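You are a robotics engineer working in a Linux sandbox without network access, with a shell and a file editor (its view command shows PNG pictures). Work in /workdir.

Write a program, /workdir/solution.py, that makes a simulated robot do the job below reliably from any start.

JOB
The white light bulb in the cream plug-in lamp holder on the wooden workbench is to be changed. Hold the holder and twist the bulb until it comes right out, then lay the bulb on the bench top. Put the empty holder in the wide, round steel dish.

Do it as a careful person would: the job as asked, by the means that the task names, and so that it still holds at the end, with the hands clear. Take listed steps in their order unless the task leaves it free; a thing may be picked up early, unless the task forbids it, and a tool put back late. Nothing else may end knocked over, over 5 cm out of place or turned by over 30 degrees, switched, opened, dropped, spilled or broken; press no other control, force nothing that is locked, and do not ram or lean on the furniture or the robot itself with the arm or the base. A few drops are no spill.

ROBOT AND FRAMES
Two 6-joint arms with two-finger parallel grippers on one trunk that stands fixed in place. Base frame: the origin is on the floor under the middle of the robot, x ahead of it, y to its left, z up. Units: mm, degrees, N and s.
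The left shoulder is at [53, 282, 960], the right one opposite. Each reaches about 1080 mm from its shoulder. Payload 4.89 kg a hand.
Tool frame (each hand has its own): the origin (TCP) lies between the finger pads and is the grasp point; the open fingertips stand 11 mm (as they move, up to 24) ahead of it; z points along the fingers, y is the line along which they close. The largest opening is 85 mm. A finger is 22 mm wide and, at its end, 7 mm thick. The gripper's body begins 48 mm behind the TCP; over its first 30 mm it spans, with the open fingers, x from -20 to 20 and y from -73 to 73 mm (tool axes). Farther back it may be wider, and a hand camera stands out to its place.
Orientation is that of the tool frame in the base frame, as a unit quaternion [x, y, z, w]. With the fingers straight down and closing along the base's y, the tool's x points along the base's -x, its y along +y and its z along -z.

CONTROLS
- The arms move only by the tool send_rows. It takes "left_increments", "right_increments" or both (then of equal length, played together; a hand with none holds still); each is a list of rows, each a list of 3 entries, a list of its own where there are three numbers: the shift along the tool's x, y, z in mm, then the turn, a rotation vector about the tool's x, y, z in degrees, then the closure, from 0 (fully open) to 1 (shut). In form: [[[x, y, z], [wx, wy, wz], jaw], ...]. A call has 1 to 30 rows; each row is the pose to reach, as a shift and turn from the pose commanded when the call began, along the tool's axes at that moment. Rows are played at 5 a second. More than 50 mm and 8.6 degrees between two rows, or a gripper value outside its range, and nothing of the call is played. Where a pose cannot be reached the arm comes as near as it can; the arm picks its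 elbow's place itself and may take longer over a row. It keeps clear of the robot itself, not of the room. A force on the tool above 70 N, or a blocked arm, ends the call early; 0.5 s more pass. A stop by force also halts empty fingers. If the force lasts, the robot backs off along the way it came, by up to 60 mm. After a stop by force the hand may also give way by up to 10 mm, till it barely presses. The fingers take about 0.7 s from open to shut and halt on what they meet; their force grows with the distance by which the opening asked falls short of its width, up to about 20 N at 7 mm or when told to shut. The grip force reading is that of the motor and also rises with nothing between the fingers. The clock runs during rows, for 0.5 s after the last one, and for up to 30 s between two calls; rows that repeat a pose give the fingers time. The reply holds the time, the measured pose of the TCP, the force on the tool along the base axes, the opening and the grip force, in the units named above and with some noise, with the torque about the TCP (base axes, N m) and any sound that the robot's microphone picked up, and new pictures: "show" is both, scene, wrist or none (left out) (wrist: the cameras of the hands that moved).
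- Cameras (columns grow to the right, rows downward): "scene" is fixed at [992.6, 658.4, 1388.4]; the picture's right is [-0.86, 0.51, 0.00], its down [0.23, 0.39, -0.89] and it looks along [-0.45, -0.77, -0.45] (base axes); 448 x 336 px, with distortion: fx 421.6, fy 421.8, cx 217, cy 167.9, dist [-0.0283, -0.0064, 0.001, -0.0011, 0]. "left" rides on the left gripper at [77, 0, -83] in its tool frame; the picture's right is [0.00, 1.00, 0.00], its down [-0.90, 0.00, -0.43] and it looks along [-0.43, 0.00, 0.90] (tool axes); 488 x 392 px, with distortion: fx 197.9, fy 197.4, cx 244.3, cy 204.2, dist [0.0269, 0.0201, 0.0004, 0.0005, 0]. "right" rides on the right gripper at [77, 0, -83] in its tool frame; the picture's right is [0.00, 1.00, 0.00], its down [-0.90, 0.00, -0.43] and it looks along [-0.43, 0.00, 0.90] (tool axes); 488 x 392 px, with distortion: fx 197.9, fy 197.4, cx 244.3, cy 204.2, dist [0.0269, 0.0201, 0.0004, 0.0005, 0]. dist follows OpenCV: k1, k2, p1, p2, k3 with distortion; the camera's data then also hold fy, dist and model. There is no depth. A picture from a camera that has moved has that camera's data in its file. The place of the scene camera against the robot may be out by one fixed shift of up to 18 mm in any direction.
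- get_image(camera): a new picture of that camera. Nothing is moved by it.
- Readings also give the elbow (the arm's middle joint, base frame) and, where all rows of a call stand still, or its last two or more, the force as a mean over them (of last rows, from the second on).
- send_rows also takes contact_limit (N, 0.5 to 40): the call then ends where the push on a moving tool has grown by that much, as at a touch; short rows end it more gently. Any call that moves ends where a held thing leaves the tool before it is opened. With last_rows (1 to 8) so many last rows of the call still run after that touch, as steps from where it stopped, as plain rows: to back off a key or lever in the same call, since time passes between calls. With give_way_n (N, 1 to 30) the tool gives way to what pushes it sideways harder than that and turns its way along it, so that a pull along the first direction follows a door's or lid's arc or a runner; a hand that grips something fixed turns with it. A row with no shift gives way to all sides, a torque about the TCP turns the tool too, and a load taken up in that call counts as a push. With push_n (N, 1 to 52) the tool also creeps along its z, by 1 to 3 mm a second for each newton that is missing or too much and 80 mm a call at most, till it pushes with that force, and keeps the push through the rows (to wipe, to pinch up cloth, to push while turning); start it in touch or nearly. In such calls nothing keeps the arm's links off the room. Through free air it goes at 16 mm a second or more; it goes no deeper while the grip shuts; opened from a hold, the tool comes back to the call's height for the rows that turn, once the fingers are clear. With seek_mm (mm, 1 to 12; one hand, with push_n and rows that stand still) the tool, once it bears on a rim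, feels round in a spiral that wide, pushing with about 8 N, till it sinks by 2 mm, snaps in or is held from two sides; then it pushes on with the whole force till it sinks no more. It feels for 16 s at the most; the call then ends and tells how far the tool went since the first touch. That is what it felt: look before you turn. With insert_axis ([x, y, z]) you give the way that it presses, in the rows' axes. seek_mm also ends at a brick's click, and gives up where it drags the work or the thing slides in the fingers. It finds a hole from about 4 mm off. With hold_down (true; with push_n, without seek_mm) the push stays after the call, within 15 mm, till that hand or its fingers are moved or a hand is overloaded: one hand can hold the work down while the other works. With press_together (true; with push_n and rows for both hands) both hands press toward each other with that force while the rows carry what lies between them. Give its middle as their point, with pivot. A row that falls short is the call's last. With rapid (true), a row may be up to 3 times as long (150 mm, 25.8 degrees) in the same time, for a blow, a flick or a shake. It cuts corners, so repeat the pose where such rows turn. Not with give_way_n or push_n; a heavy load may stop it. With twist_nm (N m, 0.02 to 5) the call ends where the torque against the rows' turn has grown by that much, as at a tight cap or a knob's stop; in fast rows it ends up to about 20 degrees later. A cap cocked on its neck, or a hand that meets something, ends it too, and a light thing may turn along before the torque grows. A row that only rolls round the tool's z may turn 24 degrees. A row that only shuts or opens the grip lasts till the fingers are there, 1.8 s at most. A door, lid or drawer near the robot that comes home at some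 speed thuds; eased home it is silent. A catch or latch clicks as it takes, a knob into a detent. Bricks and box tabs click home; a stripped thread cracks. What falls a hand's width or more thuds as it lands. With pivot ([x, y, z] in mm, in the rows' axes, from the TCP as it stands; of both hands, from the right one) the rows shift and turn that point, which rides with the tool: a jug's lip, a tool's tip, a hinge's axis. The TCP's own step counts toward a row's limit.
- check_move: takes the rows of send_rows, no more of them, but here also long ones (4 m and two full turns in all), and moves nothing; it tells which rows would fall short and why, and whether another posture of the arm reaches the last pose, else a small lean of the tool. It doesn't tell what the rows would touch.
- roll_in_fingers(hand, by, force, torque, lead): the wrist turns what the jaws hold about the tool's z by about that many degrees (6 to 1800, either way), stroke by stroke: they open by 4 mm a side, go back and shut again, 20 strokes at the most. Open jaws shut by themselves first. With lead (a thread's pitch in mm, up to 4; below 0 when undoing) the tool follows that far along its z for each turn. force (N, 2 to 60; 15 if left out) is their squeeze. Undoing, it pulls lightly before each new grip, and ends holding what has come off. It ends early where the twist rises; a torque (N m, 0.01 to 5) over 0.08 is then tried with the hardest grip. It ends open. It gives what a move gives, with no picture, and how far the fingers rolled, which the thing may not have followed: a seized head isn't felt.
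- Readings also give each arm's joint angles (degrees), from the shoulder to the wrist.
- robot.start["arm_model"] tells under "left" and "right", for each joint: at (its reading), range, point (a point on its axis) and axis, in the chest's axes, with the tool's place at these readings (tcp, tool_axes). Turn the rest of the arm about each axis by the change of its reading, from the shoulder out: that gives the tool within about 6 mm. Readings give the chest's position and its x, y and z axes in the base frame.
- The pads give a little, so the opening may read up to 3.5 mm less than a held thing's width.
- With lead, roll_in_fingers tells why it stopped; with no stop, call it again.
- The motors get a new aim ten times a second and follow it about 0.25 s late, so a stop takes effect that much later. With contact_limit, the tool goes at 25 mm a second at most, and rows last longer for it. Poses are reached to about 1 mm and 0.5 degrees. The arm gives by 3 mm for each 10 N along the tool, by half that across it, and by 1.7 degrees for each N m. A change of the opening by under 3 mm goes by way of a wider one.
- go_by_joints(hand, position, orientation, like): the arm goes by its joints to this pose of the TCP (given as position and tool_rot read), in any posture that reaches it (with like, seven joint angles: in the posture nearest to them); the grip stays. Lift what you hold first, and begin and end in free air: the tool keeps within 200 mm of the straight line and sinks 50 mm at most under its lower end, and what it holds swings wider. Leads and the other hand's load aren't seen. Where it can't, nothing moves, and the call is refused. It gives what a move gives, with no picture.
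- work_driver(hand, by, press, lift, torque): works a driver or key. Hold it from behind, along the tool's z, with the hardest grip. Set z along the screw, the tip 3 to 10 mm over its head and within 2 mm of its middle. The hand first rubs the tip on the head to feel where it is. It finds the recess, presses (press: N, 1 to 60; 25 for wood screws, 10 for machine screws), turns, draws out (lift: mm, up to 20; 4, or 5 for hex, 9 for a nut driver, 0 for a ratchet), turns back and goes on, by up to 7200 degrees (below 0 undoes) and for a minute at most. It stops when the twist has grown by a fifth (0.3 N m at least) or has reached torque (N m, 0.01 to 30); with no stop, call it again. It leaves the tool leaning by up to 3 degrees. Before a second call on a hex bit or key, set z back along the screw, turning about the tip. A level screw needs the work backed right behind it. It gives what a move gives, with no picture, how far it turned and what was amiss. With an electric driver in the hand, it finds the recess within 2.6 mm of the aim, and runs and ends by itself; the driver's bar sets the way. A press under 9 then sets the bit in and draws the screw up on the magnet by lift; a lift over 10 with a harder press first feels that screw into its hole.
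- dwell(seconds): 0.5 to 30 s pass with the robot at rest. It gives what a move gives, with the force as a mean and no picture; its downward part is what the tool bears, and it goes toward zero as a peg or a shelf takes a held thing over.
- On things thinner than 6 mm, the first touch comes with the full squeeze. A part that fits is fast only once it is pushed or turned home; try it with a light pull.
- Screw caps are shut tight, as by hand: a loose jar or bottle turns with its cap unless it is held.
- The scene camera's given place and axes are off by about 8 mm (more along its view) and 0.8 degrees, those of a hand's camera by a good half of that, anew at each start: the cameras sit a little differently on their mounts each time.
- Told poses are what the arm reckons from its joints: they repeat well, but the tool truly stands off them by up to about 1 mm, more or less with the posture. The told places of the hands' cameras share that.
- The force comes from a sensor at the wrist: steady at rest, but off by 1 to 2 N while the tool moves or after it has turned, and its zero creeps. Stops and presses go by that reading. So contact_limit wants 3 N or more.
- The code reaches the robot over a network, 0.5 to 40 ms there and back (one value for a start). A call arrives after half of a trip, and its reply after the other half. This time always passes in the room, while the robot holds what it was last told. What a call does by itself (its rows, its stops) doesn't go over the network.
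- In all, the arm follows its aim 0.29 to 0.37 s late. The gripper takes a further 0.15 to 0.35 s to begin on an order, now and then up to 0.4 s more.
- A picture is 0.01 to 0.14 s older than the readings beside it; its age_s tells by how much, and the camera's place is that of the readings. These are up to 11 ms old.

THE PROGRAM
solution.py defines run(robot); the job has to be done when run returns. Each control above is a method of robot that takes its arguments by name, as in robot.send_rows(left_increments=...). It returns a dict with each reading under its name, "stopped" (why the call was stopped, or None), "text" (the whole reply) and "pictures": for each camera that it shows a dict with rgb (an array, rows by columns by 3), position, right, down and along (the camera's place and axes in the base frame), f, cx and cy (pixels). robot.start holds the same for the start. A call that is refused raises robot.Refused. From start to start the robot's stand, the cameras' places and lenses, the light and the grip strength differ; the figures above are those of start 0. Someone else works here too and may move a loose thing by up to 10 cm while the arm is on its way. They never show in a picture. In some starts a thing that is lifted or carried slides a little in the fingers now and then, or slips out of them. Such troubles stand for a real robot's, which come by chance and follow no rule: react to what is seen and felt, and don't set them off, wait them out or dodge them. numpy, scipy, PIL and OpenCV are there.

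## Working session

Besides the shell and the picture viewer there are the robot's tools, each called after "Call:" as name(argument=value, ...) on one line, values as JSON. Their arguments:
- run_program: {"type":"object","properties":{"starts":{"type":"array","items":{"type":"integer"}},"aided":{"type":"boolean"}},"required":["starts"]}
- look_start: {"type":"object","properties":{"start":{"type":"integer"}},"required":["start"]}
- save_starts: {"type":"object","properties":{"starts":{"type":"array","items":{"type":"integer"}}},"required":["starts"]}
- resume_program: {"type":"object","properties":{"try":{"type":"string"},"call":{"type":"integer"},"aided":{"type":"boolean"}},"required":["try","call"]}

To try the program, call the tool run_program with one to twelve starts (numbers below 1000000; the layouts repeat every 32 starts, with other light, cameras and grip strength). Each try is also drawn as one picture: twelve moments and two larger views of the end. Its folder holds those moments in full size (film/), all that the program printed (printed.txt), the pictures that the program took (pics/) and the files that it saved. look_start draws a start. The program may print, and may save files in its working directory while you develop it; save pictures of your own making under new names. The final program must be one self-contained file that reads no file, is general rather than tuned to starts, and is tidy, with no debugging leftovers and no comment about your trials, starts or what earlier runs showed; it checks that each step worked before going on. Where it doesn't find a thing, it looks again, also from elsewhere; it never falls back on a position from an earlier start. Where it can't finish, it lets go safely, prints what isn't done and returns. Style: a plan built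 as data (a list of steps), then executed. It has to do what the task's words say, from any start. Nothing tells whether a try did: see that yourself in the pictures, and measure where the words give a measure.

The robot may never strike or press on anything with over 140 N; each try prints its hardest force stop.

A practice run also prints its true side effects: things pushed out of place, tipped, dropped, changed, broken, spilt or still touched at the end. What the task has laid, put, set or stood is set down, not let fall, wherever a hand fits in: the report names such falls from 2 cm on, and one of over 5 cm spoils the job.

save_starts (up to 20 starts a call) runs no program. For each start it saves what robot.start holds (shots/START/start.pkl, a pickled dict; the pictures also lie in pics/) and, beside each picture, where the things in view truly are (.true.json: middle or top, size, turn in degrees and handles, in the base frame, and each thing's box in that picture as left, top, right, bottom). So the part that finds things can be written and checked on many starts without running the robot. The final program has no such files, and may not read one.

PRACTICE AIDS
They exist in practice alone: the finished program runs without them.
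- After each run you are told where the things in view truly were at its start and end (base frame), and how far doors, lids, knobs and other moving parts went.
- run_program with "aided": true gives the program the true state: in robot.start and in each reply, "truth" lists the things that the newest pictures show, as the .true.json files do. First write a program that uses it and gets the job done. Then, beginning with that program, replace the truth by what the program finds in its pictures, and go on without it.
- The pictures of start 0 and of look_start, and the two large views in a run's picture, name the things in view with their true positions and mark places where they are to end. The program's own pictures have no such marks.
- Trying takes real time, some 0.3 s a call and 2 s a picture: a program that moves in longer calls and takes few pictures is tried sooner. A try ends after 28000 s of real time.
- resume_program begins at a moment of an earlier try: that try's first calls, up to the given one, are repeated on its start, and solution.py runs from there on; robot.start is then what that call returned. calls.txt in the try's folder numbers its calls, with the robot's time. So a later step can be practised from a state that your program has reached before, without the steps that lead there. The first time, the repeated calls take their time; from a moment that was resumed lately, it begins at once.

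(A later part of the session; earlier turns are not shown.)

Call:
run_program(starts=[128,129,130,131,132,133,134,135,137,138,142,143])

```text
start 128: the program ran to its end; ended at 211 s after 72 calls; force stops 0; side effects: none; picture: runs/025_start128/film.png
truly, at the start (base frame, mm): plug-in lamp holder middle [873.0, 133.0, 901.0], turned 56.0 degrees; steel parts dish middle [830.0, -200.0, 901.0], turned 0.0 degrees
truly, at the end (base frame, mm): plug-in lamp holder middle [831.0, -199.0, 912.0], turned 78.0 degrees; steel parts dish middle [830.0, -200.0, 901.0], turned 0.0 degrees; order card middle [743.0, -350.0, 880.0], turned -96.0 degrees; order card middle [768.0, -510.0, 880.0], turned -86.0 degrees; light bulb middle [770.0, 199.0, 905.0], turned 108.0 degrees; ink pad middle [898.0, -380.0, 888.0], turned 0.0 degrees; rubber stamp middle [898.0, -510.0, 919.0], turned -85.0 degrees; bare pine moulding middle [913.0, 350.0, 888.0], turned 90.0 degrees
truly, parts that move: right finishing bench drawer slides from 0 (shut) to 385 (open) mm: 0 at the start, 0 to 0 on the way, 0 at the end; glass cleaner trigger turns from 0 (shut) to 20 (open) degrees: -0 at the start, -0 to -0 on the way, -0 at the end; parcel scale tare button slides from 0 (shut) to 2 (open) mm: -0 at the start, -0 to -0 on the way, -0 at the end; vice jaw slides from 0 (shut) to 80 (open) mm: -0 at the start, -0 to -0 on the way, -0 at the end; vice screw bar turns from 0 (shut) to 200 (open) degrees: -0 at the start, -0 to -0 on the way, -0 at the end
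Done: the bulb lies on the bench top and the empty holder is in the dish.

start 129: the program ran to its end; ended at 419 s after 197 calls; force stops 0; side effects: none; picture: runs/025_start129/film.png
truly, at the start (base frame, mm): plug-in lamp holder middle [973.0, 133.0, 901.0], turned 56.0 degrees; steel parts dish middle [930.0, -200.0, 901.0], turned 0.0 degrees; pencil middle [823.0, 30.0, 884.0], turned -82.0 degrees
truly, at the end (base frame, mm): plug-in lamp holder middle [1102.0, 283.0, 898.0], turned -113.0 degrees; steel parts dish middle [930.0, -200.0, 901.0], turned 0.0 degrees; order card middle [843.0, -350.0, 880.0], turned -96.0 degrees; order card middle [868.0, -510.0, 880.0], turned -86.0 degrees; sanding block middle [898.0, 510.0, 895.0], turned -20.0 degrees; rubber stamp middle [998.0, -510.0, 919.0], turned -85.0 degrees; ink pad middle [998.0, -380.0, 888.0], turned 0.0 degrees; bare pine moulding middle [1013.0, 350.0, 888.0], turned 90.0 degrees
truly, parts that move: glass cleaner trigger turns from 0 (shut) to 20 (open) degrees: -0 at the start, -0 to -0 on the way, -0 at the end; vice jaw slides from 0 (shut) to 80 (open) mm: -0 at the start, -0 to -0 on the way, -0 at the end; vice screw bar turns from 0 (shut) to 200 (open) degrees: -0 at the start, -0 to -0 on the way, -0 at the end; parcel scale tare button slides from 0 (shut) to 2 (open) mm: -0 at the start, -0 to -0 on the way, -0 at the end
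twist the bulb right out: the lamp is gone from the left hand
take the lamp by its holder: the lamp is nowhere to be seen
take the lamp by its holder: the lamp is nowhere to be seen
take the lamp by its holder: the lamp is nowhere to be seen
take the lamp by its holder: the lamp is nowhere to be seen
Not done: take the lamp by its holder; twist the bulb right out; lay the bulb on the bench top; see that the bulb lies there; put the holder in the dish.

start 130: the program ran to its end; ended at 328 s after 123 calls; force stops 0; side effects: none; picture: runs/025_start130/film.png
truly, at the start (base frame, mm): plug-in lamp holder middle [923.0, 133.0, 901.0], turned 56.0 degrees; steel parts dish middle [880.0, -200.0, 901.0], turned 0.0 degrees; pencil middle [773.0, 30.0, 884.0], turned -82.0 degrees
truly, at the end (base frame, mm): plug-in lamp holder middle [882.0, -201.0, 912.0], turned 88.0 degrees; steel parts dish middle [880.0, -200.0, 901.0], turned 0.0 degrees; order card middle [793.0, -350.0, 880.0], turned -96.0 degrees; order card middle [818.0, -510.0, 880.0], turned -86.0 degrees; light bulb middle [817.0, 198.0, 905.0], turned 118.0 degrees; ink pad middle [948.0, -380.0, 888.0], turned 0.0 degrees; rubber stamp middle [948.0, -510.0, 919.0], turned -85.0 degrees; bare pine moulding middle [971.0, 347.0, 888.0], turned 90.0 degrees
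truly, parts that move: glass cleaner trigger turns from 0 (shut) to 20 (open) degrees: -0 at the start, -0 to -0 on the way, -0 at the end; parcel scale tare button slides from 0 (shut) to 2 (open) mm: -0 at the start, -0 to -0 on the way, -0 at the end; vice jaw slides from 0 (shut) to 80 (open) mm: -0 at the start, -0 to -0 on the way, -0 at the end; vice screw bar turns from 0 (shut) to 200 (open) degrees: -0 at the start, -0 to -0 on the way, -0 at the end
twist the bulb right out: the lamp is gone from the left hand
twist the bulb right out: the lamp is gone from the left hand
twist the bulb right out: the lamp is gone from the left hand
recover: the left hand was stopped: stopped in row 1 (left hand): the held thing left the tool; the commanded pose is now the measured one
Done: the bulb lies on the bench top and the empty holder is in the dish.

start 131: the program ran to its end; ended at 238 s after 84 calls; force stops 0; side effects: none; picture: runs/025_start131/film.png
truly, at the start (base frame, mm): plug-in lamp holder middle [873.0, 133.0, 901.0], turned 56.0 degrees; steel parts dish middle [830.0, -200.0, 901.0], turned 0.0 degrees
truly, at the end (base frame, mm): plug-in lamp holder middle [833.0, -198.0, 912.0], turned 88.0 degrees; steel parts dish middle [830.0, -200.0, 901.0], turned 0.0 degrees; order card middle [743.0, -350.0, 880.0], turned -96.0 degrees; order card middle [768.0, -510.0, 880.0], turned -86.0 degrees; light bulb middle [819.0, 241.0, 905.0], turned 28.0 degrees; rubber stamp middle [898.0, -510.0, 919.0], turned -85.0 degrees; ink pad middle [898.0, -380.0, 888.0], turned 0.0 degrees; bare pine moulding middle [913.0, 350.0, 888.0], turned 90.0 degrees
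truly, parts that move: glass cleaner trigger turns from 0 (shut) to 20 (open) degrees: -0 at the start, -0 to -0 on the way, -0 at the end; right finishing bench drawer slides from 0 (shut) to 385 (open) mm: 0 at the start, 0 to 0 on the way, 0 at the end; parcel scale tare button slides from 0 (shut) to 2 (open) mm: -0 at the start, -0 to -0 on the way, -0 at the end; vice jaw slides from 0 (shut) to 80 (open) mm: -0 at the start, -0 to -0 on the way, -0 at the end; vice screw bar turns from 0 (shut) to 200 (open) degrees: -0 at the start, -0 to -0 on the way, -0 at the end
twist the bulb right out: the lamp is gone from the left hand
Done: the bulb lies on the bench top and the empty holder is in the dish.

start 132: the program ran to its end; ended at 208 s after 71 calls; force stops 0; side effects: none; picture: runs/025_start132/film.png
truly, at the start (base frame, mm): plug-in lamp holder middle [973.0, 133.0, 901.0], turned 56.0 degrees; steel parts dish middle [930.0, -200.0, 901.0], turned 0.0 degrees
truly, at the end (base frame, mm): plug-in lamp holder middle [932.0, -201.0, 912.0], turned 76.0 degrees; steel parts dish middle [930.0, -200.0, 901.0], turned 0.0 degrees; order card middle [843.0, -350.0, 880.0], turned -96.0 degrees; order card middle [868.0, -510.0, 880.0], turned -86.0 degrees; light bulb middle [869.0, 196.0, 905.0], turned 31.0 degrees; ink pad middle [998.0, -380.0, 888.0], turned 0.0 degrees; rubber stamp middle [998.0, -510.0, 919.0], turned -85.0 degrees; bare pine moulding middle [1013.0, 350.0, 888.0], turned 90.0 degrees
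truly, parts that move: vice jaw slides from 0 (shut) to 80 (open) mm: -0 at the start, -0 to -0 on the way, -0 at the end; vice screw bar turns from 0 (shut) to 200 (open) degrees: -0 at the start, -0 to -0 on the way, -0 at the end; glass cleaner trigger turns from 0 (shut) to 20 (open) degrees: -0 at the start, -0 to -0 on the way, -0 at the end; parcel scale tare button slides from 0 (shut) to 2 (open) mm: -0 at the start, -0 to -0 on the way, -0 at the end
Done: the bulb lies on the bench top and the empty holder is in the dish.

start 133: the program ran to its end; ended at 288 s after 102 calls; force stops 0; side effects: none; picture: runs/025_start133/film.png
truly, at the start (base frame, mm): plug-in lamp holder middle [923.0, 133.0, 901.0], turned 56.0 degrees; steel parts dish middle [880.0, -200.0, 901.0], turned 0.0 degrees
truly, at the end (base frame, mm): plug-in lamp holder middle [879.0, -203.0, 912.0], turned 88.0 degrees; steel parts dish middle [880.0, -200.0, 901.0], turned 0.0 degrees; order card middle [793.0, -350.0, 880.0], turned -96.0 degrees; sanding block middle [848.0, 510.0, 895.0], turned -20.0 degrees; order card middle [818.0, -510.0, 880.0], turned -86.0 degrees; light bulb middle [816.0, 203.0, 905.0], turned 113.0 degrees; ink pad middle [948.0, -380.0, 888.0], turned 0.0 degrees; rubber stamp middle [948.0, -510.0, 919.0], turned -85.0 degrees; bare pine moulding middle [963.0, 350.0, 888.0], turned 90.0 degrees; vice jaw middle [733.0, 770.0, 950.0], slid to -0.0 (shut 0.0, open 80.0); vice screw bar middle [658.0, 770.0, 926.0], turned to -0.0 degrees (shut 0.0, open 200.0)
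truly, parts that move: glass cleaner trigger turns from 0 (shut) to 20 (open) degrees: -0 at the start, -0 to -0 on the way, -0 at the end; parcel scale tare button slides from 0 (shut) to 2 (open) mm: -0 at the start, -0 to -0 on the way, -0 at the end; right finishing bench drawer slides from 0 (shut) to 385 (open) mm: 0 at the start, 0 to 0 on the way, 0 at the end; left finishing bench drawer slides from 0 (shut) to 385 (open) mm: 0 at the start, 0 to 0 on the way, 0 at the end; vice jaw slides from 0 (shut) to 80 (open) mm: -0 at the start, -0 to -0 on the way, -0 at the end; vice screw bar turns from 0 (shut) to 200 (open) degrees: -0 at the start, -0 to -0 on the way, -0 at the end
twist the bulb right out: the lamp is gone from the left hand
take the lamp by its holder: the lamp is gone from the left hand
Done: the bulb lies on the bench top and the empty holder is in the dish.

start 134: the program ran to its end; ended at 214 s after 70 calls; force stops 0; side effects: none; picture: runs/025_start134/film.png
truly, at the start (base frame, mm): plug-in lamp holder middle [873.0, 133.0, 901.0], turned 56.0 degrees; steel parts dish middle [830.0, -200.0, 901.0], turned 0.0 degrees; pencil middle [723.0, 30.0, 884.0], turned -82.0 degrees; order card middle [743.0, -350.0, 880.0], turned -96.0 degrees
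truly, at the end (base frame, mm): plug-in lamp holder middle [831.0, -200.0, 912.0], turned 78.0 degrees; steel parts dish middle [830.0, -200.0, 901.0], turned 0.0 degrees; order card middle [743.0, -350.0, 880.0], turned -96.0 degrees; order card middle [768.0, -510.0, 880.0], turned -86.0 degrees; light bulb middle [769.0, 199.0, 905.0], turned 110.0 degrees; rubber stamp middle [898.0, -510.0, 919.0], turned -85.0 degrees; ink pad middle [898.0, -380.0, 888.0], turned 0.0 degrees; bare pine moulding middle [913.0, 350.0, 888.0], turned 90.0 degrees
truly, parts that move: right finishing bench drawer slides from 0 (shut) to 385 (open) mm: 0 at the start, 0 to 0 on the way, 0 at the end; parcel scale tare button slides from 0 (shut) to 2 (open) mm: -0 at the start, -0 to -0 on the way, -0 at the end; vice jaw slides from 0 (shut) to 80 (open) mm: -0 at the start, -0 to -0 on the way, -0 at the end; vice screw bar turns from 0 (shut) to 200 (open) degrees: -0 at the start, -0 to -0 on the way, -0 at the end; glass cleaner trigger turns from 0 (shut) to 20 (open) degrees: -0 at the start, -0 to -0 on the way, -0 at the end
Done: the bulb lies on the bench top and the empty holder is in the dish.

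start 135: the program ran to its end; ended at 207 s after 69 calls; force stops 0; side effects: none; picture: runs/025_start135/film.png
truly, at the start (base frame, mm): plug-in lamp holder middle [973.0, 133.0, 901.0], turned 56.0 degrees; steel parts dish middle [930.0, -200.0, 901.0], turned 0.0 degrees; order card middle [843.0, -350.0, 880.0], turned -96.0 degrees; pencil middle [823.0, 30.0, 884.0], turned -82.0 degrees
truly, at the end (base frame, mm): plug-in lamp holder middle [933.0, -198.0, 912.0], turned 97.0 degrees; steel parts dish middle [930.0, -200.0, 901.0], turned 0.0 degrees; order card middle [843.0, -350.0, 880.0], turned -96.0 degrees; order card middle [868.0, -510.0, 880.0], turned -86.0 degrees; light bulb middle [870.0, 214.0, 905.0], turned 51.0 degrees; rubber stamp middle [998.0, -510.0, 919.0], turned -85.0 degrees; ink pad middle [998.0, -380.0, 888.0], turned 0.0 degrees; bare pine moulding middle [1013.0, 350.0, 888.0], turned 90.0 degrees
truly, parts that move: right finishing bench drawer slides from 0 (shut) to 385 (open) mm: 0 at the start, 0 to 0 on the way, 0 at the end; glass cleaner trigger turns from 0 (shut) to 20 (open) degrees: -0 at the start, -0 to -0 on the way, -0 at the end; left finishing bench drawer slides from 0 (shut) to 385 (open) mm: 0 at the start, 0 to 0 on the way, 0 at the end; vice jaw slides from 0 (shut) to 80 (open) mm: -0 at the start, -0 to -0 on the way, -0 at the end; vice screw bar turns from 0 (shut) to 200 (open) degrees: -0 at the start, -0 to -0 on the way, -0 at the end; parcel scale tare button slides from 0 (shut) to 2 (open) mm: -0 at the start, -0 to -0 on the way, -0 at the end
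Done: the bulb lies on the bench top and the empty holder is in the dish.

start 137: the program ran to its end; ended at 533 s after 205 calls; force stops 0; side effects: none; picture: runs/025_start137/film.png
truly, at the start (base frame, mm): plug-in lamp holder middle [873.0, 133.0, 901.0], turned 56.0 degrees; steel parts dish middle [830.0, -200.0, 901.0], turned 0.0 degrees; pencil middle [723.0, 30.0, 884.0], turned -82.0 degrees; order card middle [743.0, -350.0, 880.0], turned -96.0 degrees; light bulb middle [874.0, 60.0, 918.0], turned 56.0 degrees
truly, at the end (base frame, mm): plug-in lamp holder middle [841.0, -200.0, 912.0], turned 87.0 degrees; steel parts dish middle [830.0, -200.0, 901.0], turned 0.0 degrees; order card middle [743.0, -350.0, 880.0], turned -96.0 degrees; sanding block middle [798.0, 510.0, 895.0], turned -20.0 degrees; order card middle [768.0, -510.0, 880.0], turned -86.0 degrees; light bulb middle [769.0, 208.0, 905.0], turned 121.0 degrees; ink pad middle [898.0, -380.0, 888.0], turned 0.0 degrees; rubber stamp middle [898.0, -510.0, 919.0], turned -85.0 degrees; bare pine moulding middle [913.0, 350.0, 888.0], turned 90.0 degrees
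truly, parts that move: right finishing bench drawer slides from 0 (shut) to 385 (open) mm: 0 at the start, 0 to 0 on the way, 0 at the end; parcel scale tare button slides from 0 (shut) to 2 (open) mm: -0 at the start, -0 to -0 on the way, -0 at the end; vice jaw slides from 0 (shut) to 80 (open) mm: -0 at the start, -0 to -0 on the way, -0 at the end; vice screw bar turns from 0 (shut) to 200 (open) degrees: -0 at the start, -0 to -0 on the way, -0 at the end; glass cleaner trigger turns from 0 (shut) to 20 (open) degrees: -0 at the start, -0 to -0 on the way, -0 at the end
put the holder in the dish: the holder is not seen in the dish
put the holder in the dish: the holder is not where it was seen
put the holder in the dish: the holder is not where it was seen
Done: the bulb lies on the bench top and the empty holder is in the dish.

start 138: the program ran to its end; ended at 250 s after 87 calls; force stops 0; side effects: none; picture: runs/025_start138/film.png
truly, at the start (base frame, mm): plug-in lamp holder middle [973.0, 133.0, 901.0], turned 56.0 degrees; steel parts dish middle [930.0, -200.0, 901.0], turned 0.0 degrees
truly, at the end (base frame, mm): plug-in lamp holder middle [930.0, -195.0, 912.0], turned 86.0 degrees; steel parts dish middle [930.0, -200.0, 901.0], turned 0.0 degrees; order card middle [843.0, -350.0, 880.0], turned -96.0 degrees; order card middle [868.0, -510.0, 880.0], turned -86.0 degrees; sanding block middle [898.0, 510.0, 895.0], turned -20.0 degrees; light bulb middle [867.0, 200.0, 905.0], turned 40.0 degrees; ink pad middle [998.0, -380.0, 888.0], turned 0.0 degrees; rubber stamp middle [998.0, -510.0, 919.0], turned -85.0 degrees; bare pine moulding middle [1013.0, 350.0, 888.0], turned 90.0 degrees; vice jaw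 middle [783.0, 770.0, 950.0], slid to -0.0 (shut 0.0, open 80.0); vice screw bar middle [708.0, 770.0, 926.0], turned to -0.0 degrees (shut 0.0, open 200.0)
truly, parts that move: vice jaw slides from 0 (shut) to 80 (open) mm: -0 at the start, -0 to -0 on the way, -0 at the end; vice screw bar turns from 0 (shut) to 200 (open) degrees: -0 at the start, -0 to -0 on the way, -0 at the end; parcel scale tare button slides from 0 (shut) to 2 (open) mm: -0 at the start, -0 to -0 on the way, -0 at the end; glass cleaner trigger turns from 0 (shut) to 20 (open) degrees: -0 at the start, -0 to -0 on the way, -0 at the end
twist the bulb right out: the lamp is gone from the left hand
Done: the bulb lies on the bench top and the empty holder is in the dish.

start 142: the program ran to its end; ended at 325 s after 118 calls; force stops 0; side effects: none; picture: runs/025_start142/film.png
truly, at the start (base frame, mm): plug-in lamp holder middle [923.0, 133.0, 901.0], turned 56.0 degrees; steel parts dish middle [880.0, -200.0, 901.0], turned 0.0 degrees; pencil middle [773.0, 30.0, 884.0], turned -82.0 degrees; order card middle [793.0, -350.0, 880.0], turned -96.0 degrees
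truly, at the end (base frame, mm): plug-in lamp holder middle [881.0, -193.0, 912.0], turned 93.0 degrees; steel parts dish middle [880.0, -200.0, 901.0], turned 0.0 degrees; order card middle [793.0, -350.0, 880.0], turned -96.0 degrees; order card middle [818.0, -510.0, 880.0], turned -86.0 degrees; light bulb middle [816.0, 200.0, 905.0], turned 144.0 degrees; rubber stamp middle [948.0, -510.0, 919.0], turned -85.0 degrees; ink pad middle [948.0, -380.0, 888.0], turned 0.0 degrees; bare pine moulding middle [963.0, 350.0, 888.0], turned 90.0 degrees
truly, parts that move: glass cleaner trigger turns from 0 (shut) to 20 (open) degrees: -0 at the start, -0 to -0 on the way, -0 at the end; parcel scale tare button slides from 0 (shut) to 2 (open) mm: -0 at the start, -0 to -0 on the way, -0 at the end; right finishing bench drawer slides from 0 (shut) to 385 (open) mm: 0 at the start, 0 to 0 on the way, 0 at the end; vice jaw slides from 0 (shut) to 80 (open) mm: -0 at the start, -0 to -0 on the way, -0 at the end; vice screw bar turns from 0 (shut) to 200 (open) degrees: -0 at the start, -0 to -0 on the way, -0 at the end
take the lamp by its holder: the lamp is gone from the left hand
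take the lamp by its holder: the lamp is gone from the left hand
recover: the left hand was stopped: stopped in row 1 (left hand): the held thing left the tool; the commanded pose is now the measured one
twist the bulb right out: the lamp is gone from the left hand
Done: the bulb lies on the bench top and the empty holder is in the dish.

start 143: the program ran to its end; ended at 213 s after 71 calls; force stops 0; side effects: none; picture: runs/025_start143/film.png
truly, at the start (base frame, mm): plug-in lamp holder middle [973.0, 133.0, 901.0], turned 56.0 degrees; steel parts dish middle [930.0, -200.0, 901.0], turned 0.0 degrees
truly, at the end (base frame, mm): plug-in lamp holder middle [932.0, -201.0, 912.0], turned 97.0 degrees; steel parts dish middle [930.0, -200.0, 901.0], turned 0.0 degrees; order card middle [843.0, -350.0, 880.0], turned -96.0 degrees; order card middle [868.0, -510.0, 880.0], turned -86.0 degrees; sanding block middle [898.0, 510.0, 895.0], turned -20.0 degrees; light bulb middle [869.0, 195.0, 905.0], turned 30.0 degrees; rubber stamp middle [998.0, -510.0, 919.0], turned -85.0 degrees; ink pad middle [998.0, -380.0, 888.0], turned 0.0 degrees; bare pine moulding middle [1013.0, 350.0, 888.0], turned 90.0 degrees; vice jaw middle [783.0, 770.0, 950.0], slid to -0.0 (shut 0.0, open 80.0); vice screw bar middle [708.0, 770.0, 926.0], turned to -0.0 degrees (shut 0.0, open 200.0)
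truly, parts that move: vice jaw slides from 0 (shut) to 80 (open) mm: -0 at the start, -0 to -0 on the way, -0 at the end; vice screw bar turns from 0 (shut) to 200 (open) degrees: -0 at the start, -0 to -0 on the way, -0 at the end; glass cleaner trigger turns from 0 (shut) to 20 (open) degrees: -0 at the start, -0 to -0 on the way, -0 at the end; parcel scale tare button slides from 0 (shut) to 2 (open) mm: -0 at the start, -0 to -0 on the way, -0 at the end
Done: the bulb lies on the bench top and the empty holder is in the dish.
```

```bash
cd /workdir; ls; ls runs | tail -30; wc -l solution.py src/*.py; cmp solution.py dev/solution_clean_v2.py && echo same
```

```text
dev
pics
runs
shots
solution.py
src
start0
018_start121
018_start122
018_start123
018_start124
018_start125
018_start126
018_start127
019_start124
020_start124
021_start124
022_start124
023_start124
024_start24
024_start25
024_start26
024_start27
024_start28
024_start29
025_start128
025_start129
025_start130
025_start131
025_start132
025_start133
025_start134
025_start135
025_start137
025_start138
025_start142
025_start143
  1542 solution.py
   127 src/a_geometry.py
   107 src/b_robot_model.py
    90 src/c_things.py
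   240 src/d_vision.py
   150 src/e_bench.py
   188 src/f_rig.py
   640 src/g_job.py
  3084 total
same
```

```bash
cd /workdir; ls runs/025_start129; cat runs/025_start129/printed.txt; cat runs/025_start129/calls.txt | cut -c1-160
```

```text
calls.txt
film
film.png
pics
printed.txt
solution.py
twist the bulb right out: the lamp is gone from the left hand
take the lamp by its holder: the lamp is nowhere to be seen
take the lamp by its holder: the lamp is nowhere to be seen
take the lamp by its holder: the lamp is nowhere to be seen
take the lamp by its holder: the lamp is nowhere to be seen
Not done: take the lamp by its holder; twist the bulb right out; lay the bulb on the bench top; see that the bulb lies there; put the holder in the dish.
1 3.0 s send_rows
2 3.0 s get_image
3 5.7 s send_rows
4 5.7 s get_image
5 9.4 s send_rows
6 9.4 s get_image
7 12.1 s send_rows
8 12.1 s get_image
9 22.6 s send_rows
10 22.6 s get_image
11 26.0 s send_rows
12 26.0 s get_image
13 30.8 s send_rows
14 35.9 s send_rows
15 36.0 s get_image
16 39.8 s send_rows
17 39.8 s get_image
18 42.8 s send_rows
19 44.7 s send_rows
20 46.4 s send_rows
21 46.4 s get_image
22 52.0 s send_rows
23 54.5 s dwell
24 57.4 s send_rows
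25 61.3 s send_rows
26 64.8 s send_rows
27 64.8 s get_image
28 68.4 s send_rows
29 68.4 s get_image
30 72.5 s send_rows
31 72.6 s get_image
32 75.2 s send_rows
33 75.3 s get_image
34 77.7 s send_rows
35 83.0 s send_rows
36 83.1 s get_image
37 85.7 s send_rows
38 85.7 s get_image
39 88.2 s send_rows
40 94.1 s send_rows
41 94.1 s get_image
42 96.1 s send_rows
43 96.2 s get_image
44 99.4 s send_rows
45 105.5 s send_rows
46 105.5 s get_image
47 109.1 s send_rows
48 109.2 s get_image
49 115.7 s send_rows
50 115.7 s get_image
51 119.3 s send_rows
52 119.4 s get_image
53 124.3 s send_rows
54 124.3 s get_image
55 126.4 s send_rows
56 126.4 s get_image
57 129.6 s send_rows
58 133.6 s send_rows
59 133.6 s get_image
60 135.5 s send_rows
61 135.5 s get_image
62 137.9 s send_rows
63 141.7 s send_rows
64 141.7 s get_image
65 143.6 s send_rows
66 143.6 s get_image
67 146.1 s send_rows
68 151.2 s dwell
69 154.6 s send_rows
70 154.6 s get_image
71 158.3 s send_rows
72 158.3 s get_image
73 162.6 s send_rows
74 162.6 s get_image
75 165.2 s send_rows
76 165.2 s get_image
77 167.6 s send_rows
78 172.6 s send_rows
79 172.6 s get_image
80 176.2 s send_rows
81 176.2 s get_image
82 181.2 s send_rows
83 181.2 s get_image
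84 183.8 s send_rows
85 183.9 s get_image
86 186.3 s send_rows
87 191.6 s send_rows
88 191.6 s get_image
89 193.6 s send_rows
90 193.6 s get_image
91 197.0 s send_rows
92 202.3 s send_rows
93 202.4 s get_image
94 206.0 s send_rows
95 206.0 s get_image
96 212.5 s send_rows
97 212.5 s get_image
98 216.2 s send_rows
99 216.2 s get_image
100 221.7 s send_rows
101 221.7 s get_image
102 223.7 s send_rows
103 223.7 s get_image
104 226.9 s send_rows
105 231.2 s send_rows
106 231.2 s get_image
107 233.0 s send_rows
108 233.0 s get_image
109 235.5 s send_rows
110 239.0 s send_rows
111 239.0 s get_image
112 240.8 s send_rows
113 240.9 s get_image
114 243.3 s send_rows
115 248.1 s dwell
116 251.4 s send_rows
117 251.4 s get_image
118 255.1 s send_rows
119 255.1 s get_image
120 259.1 s send_rows
121 259.1 s get_image
122 261.8 s send_rows
123 261.8 s get_image
124 264.2 s send_rows
125 270.3 s send_rows
126 270.3 s get_image
127 272.9 s send_rows
128 273.0 s get_image
129 275.4 s send_rows
130 280.7 s send_rows
131 280.7 s get_image
132 282.8 s send_rows
133 282.9 s get_image
134 286.1 s send_rows
135 291.6 s send_rows
136 291.6 s get_image
137 295.2 s send_rows
138 295.3 s get_image
139 301.3 s send_rows
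140 301.3 s get_image
141 304.9 s send_rows
142 305.0 s get_image
143 309.5 s send_rows
144 309.5 s get_image
145 311.6 s send_rows
146 311.6 s get_image
147 314.9 s send_rows
148 319.1 s send_rows
149 319.1 s get_image
150 321.0 s send_rows
151 321.0 s get_image
152 323.4 s send_rows
153 327.3 s send_rows
154 327.3 s get_image
155 329.2 s send_rows
156 329.2 s get_image
157 331.7 s send_rows
158 336.2 s dwell
159 339.5 s send_rows
160 339.5 s get_image
161 343.2 s send_rows
162 343.2 s get_image
163 348.1 s send_rows
164 348.1 s get_image
165 350.8 s send_rows
166 350.9 s get_image
167 353.3 s send_rows
168 359.2 s send_rows
169 359.2 s get_image
170 361.9 s send_rows
171 361.9 s get_image
172 364.4 s send_rows
173 370.4 s send_rows
174 370.4 s get_image
175 372.5 s send_rows
176 372.5 s get_image
177 375.8 s send_rows
178 382.0 s send_rows
179 382.0 s get_image
180 385.8 s send_rows
181 385.8 s get_image
182 390.6 s send_rows
183 390.6 s get_image
184 392.7 s send_rows
185 392.7 s get_image
186 396.0 s send_rows
187 400.9 s send_rows
188 400.9 s get_image
189 402.8 s send_rows
190 402.8 s get_image
191 405.3 s send_rows
192 409.3 s send_rows
193 409.3 s get_image
194 411.2 s send_rows
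195 411.2 s get_image
196 413.7 s send_rows
197 418.5 s dwell
```

View /workdir/runs/025_start129/film.png

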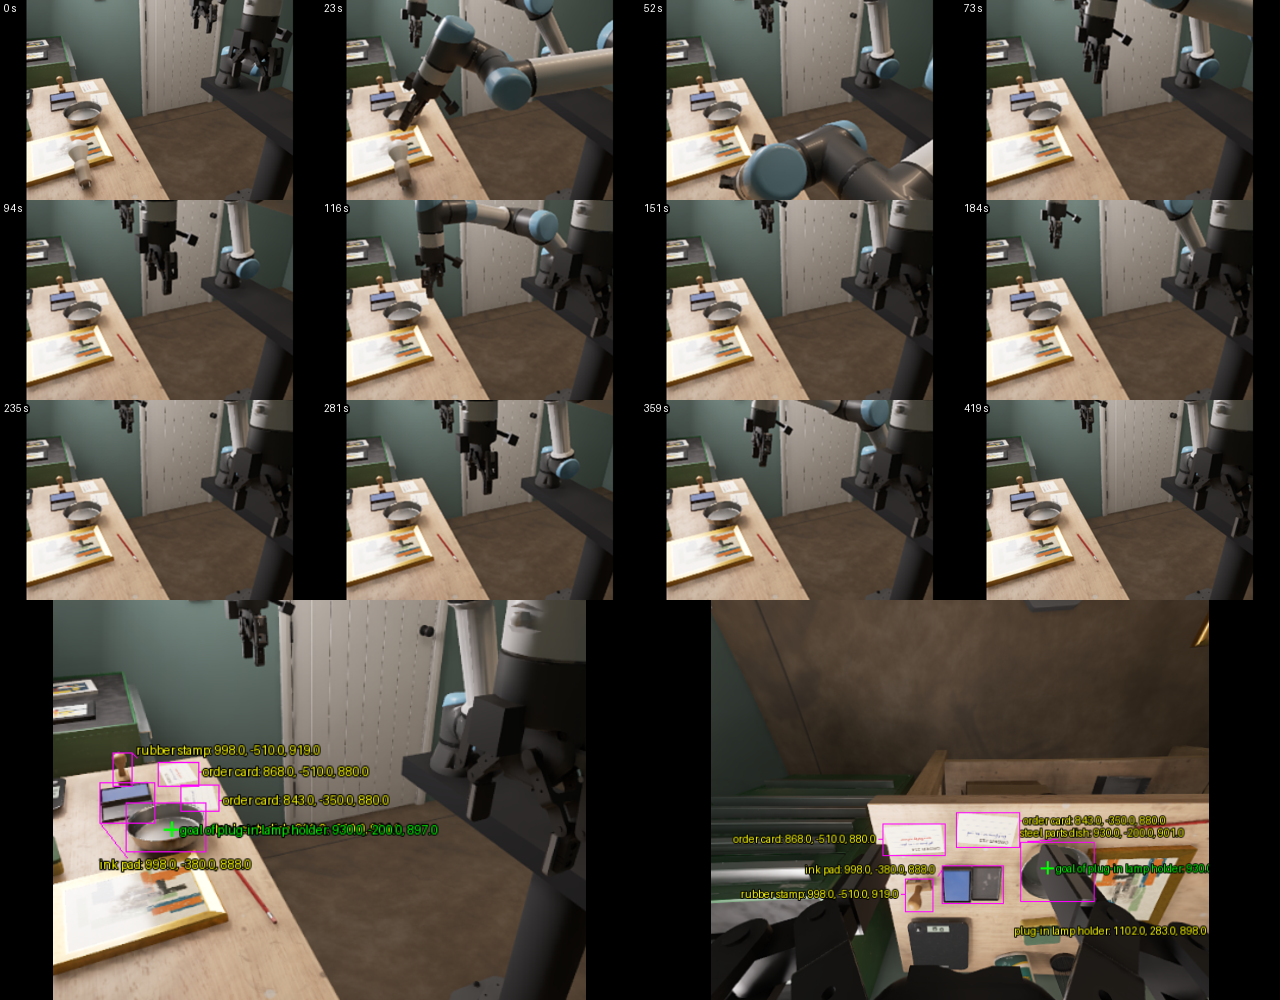

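```bash
cd /workdir; cat src/a_geometry.py src/b_robot_model.py src/c_things.py
```

```text
"""Twist the bulb out of a plug-in lamp holder, lay it on the bench and put the holder in the dish.

One hand picks the lamp up by its holder and holds it low over the bench. The other hand twists the
bulb out and lays it on bare wood. The holder then goes into the dish, by way of the other hand if
the first does not reach it.

Things are found by fitting their outlines to the pictures of the hand cameras, and are measured
again before each grip and after each carry. The steps are listed in PLAN, at the end of the file.
Units are mm, degrees and N.
"""

from dataclasses import dataclass
from itertools import product
from typing import Callable

import cv2
import numpy as np
from scipy import ndimage
from scipy.spatial.transform import Rotation

HANDS = ("left", "right")
OTHER = {"left": "right", "right": "left"}
SIDE = {"left": 1, "right": -1}
UP = np.array([0.0, 0.0, 1.0])


class Trouble(Exception):
    """A step did not work out; the plan looks again and goes on from what it finds."""
    weight = 1      # how much of the plan's patience it uses up


class Lost(Trouble):
    """A thing has been looked for all over the bench, in vain."""
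    weight = 4


# ---------------------------------------------------------------- geometry
# All helpers take single vectors or stacks of them. A pose is (position, 3 x 3 axes).

def norm(v):
    return np.linalg.norm(v, axis=-1)


def dot(a, b):
    return np.sum(a * b, axis=-1)


def col(x):
    return np.asarray(x)[..., None]


def unit(v):
    return np.asarray(v) / col(np.maximum(norm(v), 1e-9))


def flat(v, axis=UP):
    """The part of v that is square to the axis."""
    return v - axis * col(dot(v, axis))


def turn(axis, degrees):
    return Rotation.from_rotvec(axis * col(degrees), degrees=True).as_matrix()


def apply(axes, v):
    return (axes @ col(v))[..., 0]


def inverse(axes):
    return np.swapaxes(axes, -1, -2)


def angle_about(axis, a, b):
    return np.degrees(np.arctan2(dot(axis, np.cross(a, b)), dot(flat(a, axis), b)))


def angle_between(a, b):
    return np.degrees(np.arctan2(norm(np.cross(a, b)), dot(a, b)))


def heading(azimuth, elevation=0.0):
    a, e = np.broadcast_arrays(np.radians(azimuth), np.radians(elevation))
    return np.stack([np.cos(a) * np.cos(e), np.sin(a) * np.cos(e), np.sin(e)], -1)


def slope_of(v):
    return np.degrees(np.arcsin(np.clip(v[..., 2], -1, 1)))


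def frame(z, x):
    """Axes with this z, and with x as near to the given one as can be."""
    z = unit(z)
    z, x = np.broadcast_arrays(z, unit(flat(x, z)))
    return np.stack([x, np.cross(z, x), z], -1)


def pointing(azimuth, dip):
    """Tool axes with the fingers closing level; a dip over 90 brings the camera uppermost."""
    return frame(heading(azimuth, -dip), heading(azimuth, -dip - 90))


def degrees_apart(a, b):
    return np.degrees(Rotation.from_matrix(inverse(a) @ b).magnitude())


def grid(*values):
    """Every combination of the values, as one array for each."""
    return [g.ravel().astype(float) for g in np.meshgrid(*values, indexing="ij")]


def cheapest(cost, surcharge):
    """The index with the least cost + surcharge(indices), or None where all are infinite."""
    order, best, lowest = np.argsort(cost), None, np.inf
    for rows in np.array_split(order, 1 + len(order) // 150):
        if not len(rows) or cost[rows[0]] >= lowest:
            break
        total = cost[rows] + surcharge(rows)
        if total.min() < lowest:
            best, lowest = rows[total.argmin()], total.min()
    return best


def unless(allowed):
    """An infinite cost wherever something is not allowed."""
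    return np.where(allowed, 0.0, np.inf)


# ---------------------------------------------------------------- the robot's shape

FULL_OPENING = 85.0
EASY_REACH = 880.0      # how far ahead a hand can still point straight down, turned any way
CAMERA_AT = np.array([77.0, 0.0, -83.0])
PAST_FINGERS, PAST_LOAD = heading(180, 78), heading(120, 58)     # the camera's free lines of sight, in tool axes


def fingertip(opening):
    """How far the fingertips stand ahead of the TCP; they swing forward as they shut."""
    return np.sqrt(57.1 ** 2 - (opening / 2 - 4.9) ** 2) - 32.2


def hand_balls(opening):
    """The hand as balls (x, y, z, radius) in the tool frame."""
    tip, half = fingertip(opening), opening / 2
    balls = [(84, 0, -95, 27), (-42, 0, -98, 28), (0, 0, -115, 42), (0, 0, -150, 42), (0, 0, -190, 44)]
    for side in (-1, 1):
        balls += [(x, side * (half + 3.5), tip - z, 4.5) for x in (-7, 0, 7) for z in range(4, 37, 8)]
        for x in (-7, 7):
            balls += [(x, side * (half + 11), tip - 46, 12), (x, side * (half + 21), tip - 48, 11),
                      (x, side * (half / 2 + 9), tip - 63, 12), (x, side * (half / 2 + 44), tip - 68, 12),
                      (x, side * 58, -76, 13)]
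        balls.append((0, side * 18, -70, 24))
    return np.array(balls, float)


# What a hand sweeps when it rolls all the way round its z with the globe between its fingers.
ROLLING_HAND = np.array([(*(out * heading(azimuth))[:2], z, radius) for azimuth in range(0, 360, 20)
                         for out, z, radius in ((82, -95, 22), (60, -62, 15), (52, -28, 13), (38, 12, 6))]
                        + [(0, 0, -150, 40), (0, 0, -190, 42)])


class Arm:
    """Kinematics of one six-joint arm in its working posture: elbow up, wrist not flipped."""

    JOINTS = [0, 1, 3, 4, 5, 6]

    def __init__(self, model, chest):
        self.q0 = np.array(model["at"])[self.JOINTS]
        self.limits = np.array(model["range"])[self.JOINTS]
        self.points = np.array(model["point"])[self.JOINTS] + chest
        self.axes = unit(np.array(model["axis"])[self.JOINTS])
        self.tcp = np.array(model["tcp"]) + chest
        self.tool = frame(model["tool_axes"][2], np.array(model["tool_axes"][0]))
        self.wrist = self.points[5] - flat(self.points[5] - self.points[4], self.axes[4])

    def forward(self, q):
        """The tool's pose and the arm's links as balls, for rows of joint angles."""
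        axes, shift, joints = np.eye(3), np.zeros((len(q), 3)), []
        marks = [*self.points[:5], self.wrist]
        for point, mark, axis, angle in zip(self.points, marks, self.axes, (q - self.q0).T):
            joints.append(apply(axes, mark) + shift)
            step = turn(axis, angle)
            shift, axes = shift + apply(axes, point - apply(step, point)), axes @ step
        elbow, first, second, third = joints[2:]
        links = [(elbow + (first - elbow) * t, 45) for t in np.linspace(0.2, 0.85, 5)]
        links += [(elbow, 75), (first, 68), ((first + second) / 2, 48), (second, 70),
                  ((second + third) / 2, 48), (third, 65)]
        balls = np.stack([np.column_stack([c, np.full(len(q), r)]) for c, r in links], 1)
        return apply(axes, self.tcp) + shift, axes @ self.tool, balls

    def solve(self, position, axes):
        """Joint angles for rows of poses, and the degrees to spare (below 0: out of reach)."""
        P, A, n = self.points, self.axes, self.axes[1]
        moved = axes @ self.tool.T
        wrist = position + apply(moved, self.wrist - self.tcp) - P[0]
        offset = dot(self.wrist - P[0], n) / np.maximum(norm(flat(wrist)), 1.0)
        side = np.sign(angle_about(A[0], self.wrist - P[0], n))
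        swing = angle_about(A[0], n, wrist) + side * np.degrees(np.arccos(np.clip(offset, -1, 1)))
        back = turn(A[0], -swing)
        last = apply(back @ moved, A[5])
        fifth = unit(np.cross(n, last)) * np.sign(dot(np.cross(n, A[5]), A[4]))
        total = angle_about(n, A[4], fifth)
        pitched = turn(n, total)
        goal = flat(apply(back, wrist) + P[0] - apply(pitched, self.wrist - P[3]) - P[1], n)
        upper, fore = flat(P[2] - P[1], n), flat(P[3] - P[2], n)
        cosine = (dot(goal, goal) - dot(upper, upper) - dot(fore, fore)) / (2 * norm(upper) * norm(fore))
        bend = np.degrees(np.arccos(np.clip(cosine, -1, 1))) - angle_about(n, upper, fore)
        lift = angle_about(n, upper + apply(turn(n, bend), fore), goal)
        yaw = angle_about(A[4], A[5], apply(inverse(pitched), last))
        rest = inverse(pitched @ turn(A[4], yaw)) @ back @ moved
        roll = angle_about(A[5], A[4], apply(rest, A[4]))
        q = self.q0 + np.stack([swing, lift, bend * dot(A[2], n), (total - lift - bend) * dot(A[3], n),
                                yaw, roll], -1)
        middle = self.limits.mean(1)
        q = (q - middle + 180) % 360 - 180 + middle
        spare = np.minimum(q - self.limits[:, 0], self.limits[:, 1] - q).min(-1)
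        return q, np.minimum(spare - 5, np.minimum(q[..., 2] - 14, 72 - np.abs(q[..., 4] - 90)))

    def body(self, q, tool):
        """The arm and the tool's balls in the base frame, for rows of joint angles."""
        position, axes, links = self.forward(q)
        return np.concatenate([place_balls(tool, position, axes), links], 1)


def place_balls(balls, position, axes):
    centres = position[..., None, :] + balls[:, :3] @ inverse(axes)
    return np.concatenate([centres, np.broadcast_to(balls[:, 3:], (*centres.shape[:-1], 1))], -1)


def gap(a, b):
    """The least distance between two sets of balls."""
    return np.min([(norm(a[..., :3] - ball[..., None, :3]) - a[..., 3] - ball[..., 3:]).min(-1)
                   for ball in np.moveaxis(b, -2, 0)], 0)


# ---------------------------------------------------------------- the things

@dataclass(frozen=True, eq=False)
class Shape:
    """A body of revolution. Places on it are (distance along the axis, radius) in mm."""
    name: str
    profile: tuple          # its solid outline
    flanks: tuple           # straight stretches of the outline: (from, to, points to sample)
    rims: tuple             # sharp circular edges: (place, points to sample)
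    globe: bool             # whether it ends in the bulb's globe
    rests: tuple            # how it may lie: (height of the origin, slope of the axis), the usual way first
    middle: float           # where along the axis it is said to be
    inside: tuple           # where along the axis its colour shows
    darkest: float          # how much darker than the wood it may look (logarithm)
    colour: float           # how much its being paler than the wood adds to a match
    sure: float             # the least match, colour included, that counts as having found it
    grips: tuple = ()       # ways to pick it up, the usual one first: (place on the axis, opening to spare)
    gripped: tuple = ()     # the stretches of the axis by which it can be held

    def radius(self, s):
        return np.interp(s, *np.transpose(self.profile), left=0.0, right=0.0)


# Holder and bulb share one origin, the middle of the holder's mouth; the axis points to the globe.
GLOBE_AT, GLOBE_RADIUS, GLOBE_TO_TIP = 54.5, 30.0, 68.0
PLUG_AT, COLLAR_AT, PINS_AT = -50.0, -9.0, -81.0
THREAD_PITCH = 3.6
DISH_RADIUS, DISH_HEIGHT, DISH_FLOOR = 74.0, 42.0, 12.0

_PLUG, _COLLAR = ((-63.5, 16.9), (-30.0, 16.6)), ((-26.0, 19.9), (0.0, 20.8))
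_CAP, _CONE = ((-10.5, 12.5), (5.0, 12.8)), ((5.1, 14.0), (45.0, 28.2))
_GLOBE = tuple((GLOBE_AT + GLOBE_RADIUS * np.sin(a), GLOBE_RADIUS * np.cos(a))
               for a in np.radians(range(-10, 91, 10)))
_HOLDER_FLANKS = ((*_PLUG, 10), (_PLUG[1], _COLLAR[0], 2), (*_COLLAR, 8))
_HOLDER_STRETCHES = ((-63.5, -30.0), (-26.0, 0.0))
_HOLDER_RIMS = ((_PLUG[0], 16), (_COLLAR[1], 20), ((0.0, 13.6), 12))

HOLDER = Shape("holder", _PLUG + _COLLAR, _HOLDER_FLANKS, _HOLDER_RIMS, globe=False,
               rests=((21, 4), (0, -90)), middle=-38.0, inside=(-55, -35, -12), darkest=1.2, colour=0.1, sure=0.52,
               grips=((PLUG_AT, 20), (PLUG_AT, 8), (COLLAR_AT, 10)), gripped=_HOLDER_STRETCHES)
BULB = Shape("bulb", _CAP + _CONE + _GLOBE, ((*_CONE, 9), (*_CAP, 4)), ((_CAP[0], 10), (_CONE[0], 10)), globe=True,
             rests=((15, 16), (53, -25), (80, -65), (85, -90)), middle=GLOBE_AT, inside=(20, 40, GLOBE_AT),
             darkest=0.7, colour=0.3, sure=0.72, grips=((GLOBE_AT, 25), (GLOBE_AT, 10)),
             gripped=((GLOBE_AT, GLOBE_AT),))
LAMP = Shape("lamp", _PLUG + _COLLAR + _CONE + _GLOBE, (*_HOLDER_FLANKS, (*_CONE, 9)), _HOLDER_RIMS, globe=True,
             rests=((28, 9),), middle=GLOBE_AT, inside=(-13, 20, 40, GLOBE_AT), darkest=0.7, colour=0.3, sure=0.74,
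             grips=((PLUG_AT, 20), (PLUG_AT, 8), (PLUG_AT + 8, 8)), gripped=_HOLDER_STRETCHES)
DISH = Shape("dish", ((0.0, 60.0), (2.0, 60.0)), (), (((DISH_HEIGHT, DISH_RADIUS), 48),), globe=False,
             rests=((0, 90),), middle=1.0, inside=(1,), darkest=2.5, colour=0.3, sure=0.72)


@dataclass
class Thing:
    """A shape at a place, or at rows of places: in the base frame or, while held, in a tool's frame."""
    shape: Shape
    origin: np.ndarray
    axis: np.ndarray
    match: float = 0.0

    def at(self, s):
        return self.origin + self.axis * col(s)

    def middle(self):
        return self.at(self.shape.middle)

    def carried(self, position, axes):
        return Thing(self.shape, position + apply(axes, self.origin), apply(axes, self.axis), self.match)

    def seen_from(self, position, axes):
        return self.carried(-apply(inverse(axes), position), inverse(axes))

    def shift_from(self, other):
        """How far its ends lie from those of another pose of it."""
        ends = [self.shape.profile[0][0], self.shape.profile[-1][0]]
        return norm(self.at(ends) - other.at(ends)).max()

    def underside(self):
        s, r = np.transpose(self.shape.profile)
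        rise = self.axis[..., 2:]
        return (self.origin[..., 2:] + s * rise - r * np.sqrt(np.maximum(1 - rise ** 2, 0))).min(-1)

    def balls(self):
        if self.shape is DISH:
            return np.array([(*(self.at(DISH_HEIGHT - down) + (DISH_RADIUS - inward) * heading(azimuth)), 8)
                             for down, inward in ((7, 4), (21, 8)) for azimuth in range(0, 360, 10)])
        places = [] if self.shape is BULB else [(PINS_AT + 8, 11), (-55, 18), (-38, 17), (-14, 22)]
        places += [(-2, 14), (20, 20), (GLOBE_AT, GLOBE_RADIUS)] if self.shape.globe else []
        return np.array([(*self.at(s), r) for s, r in places])
```

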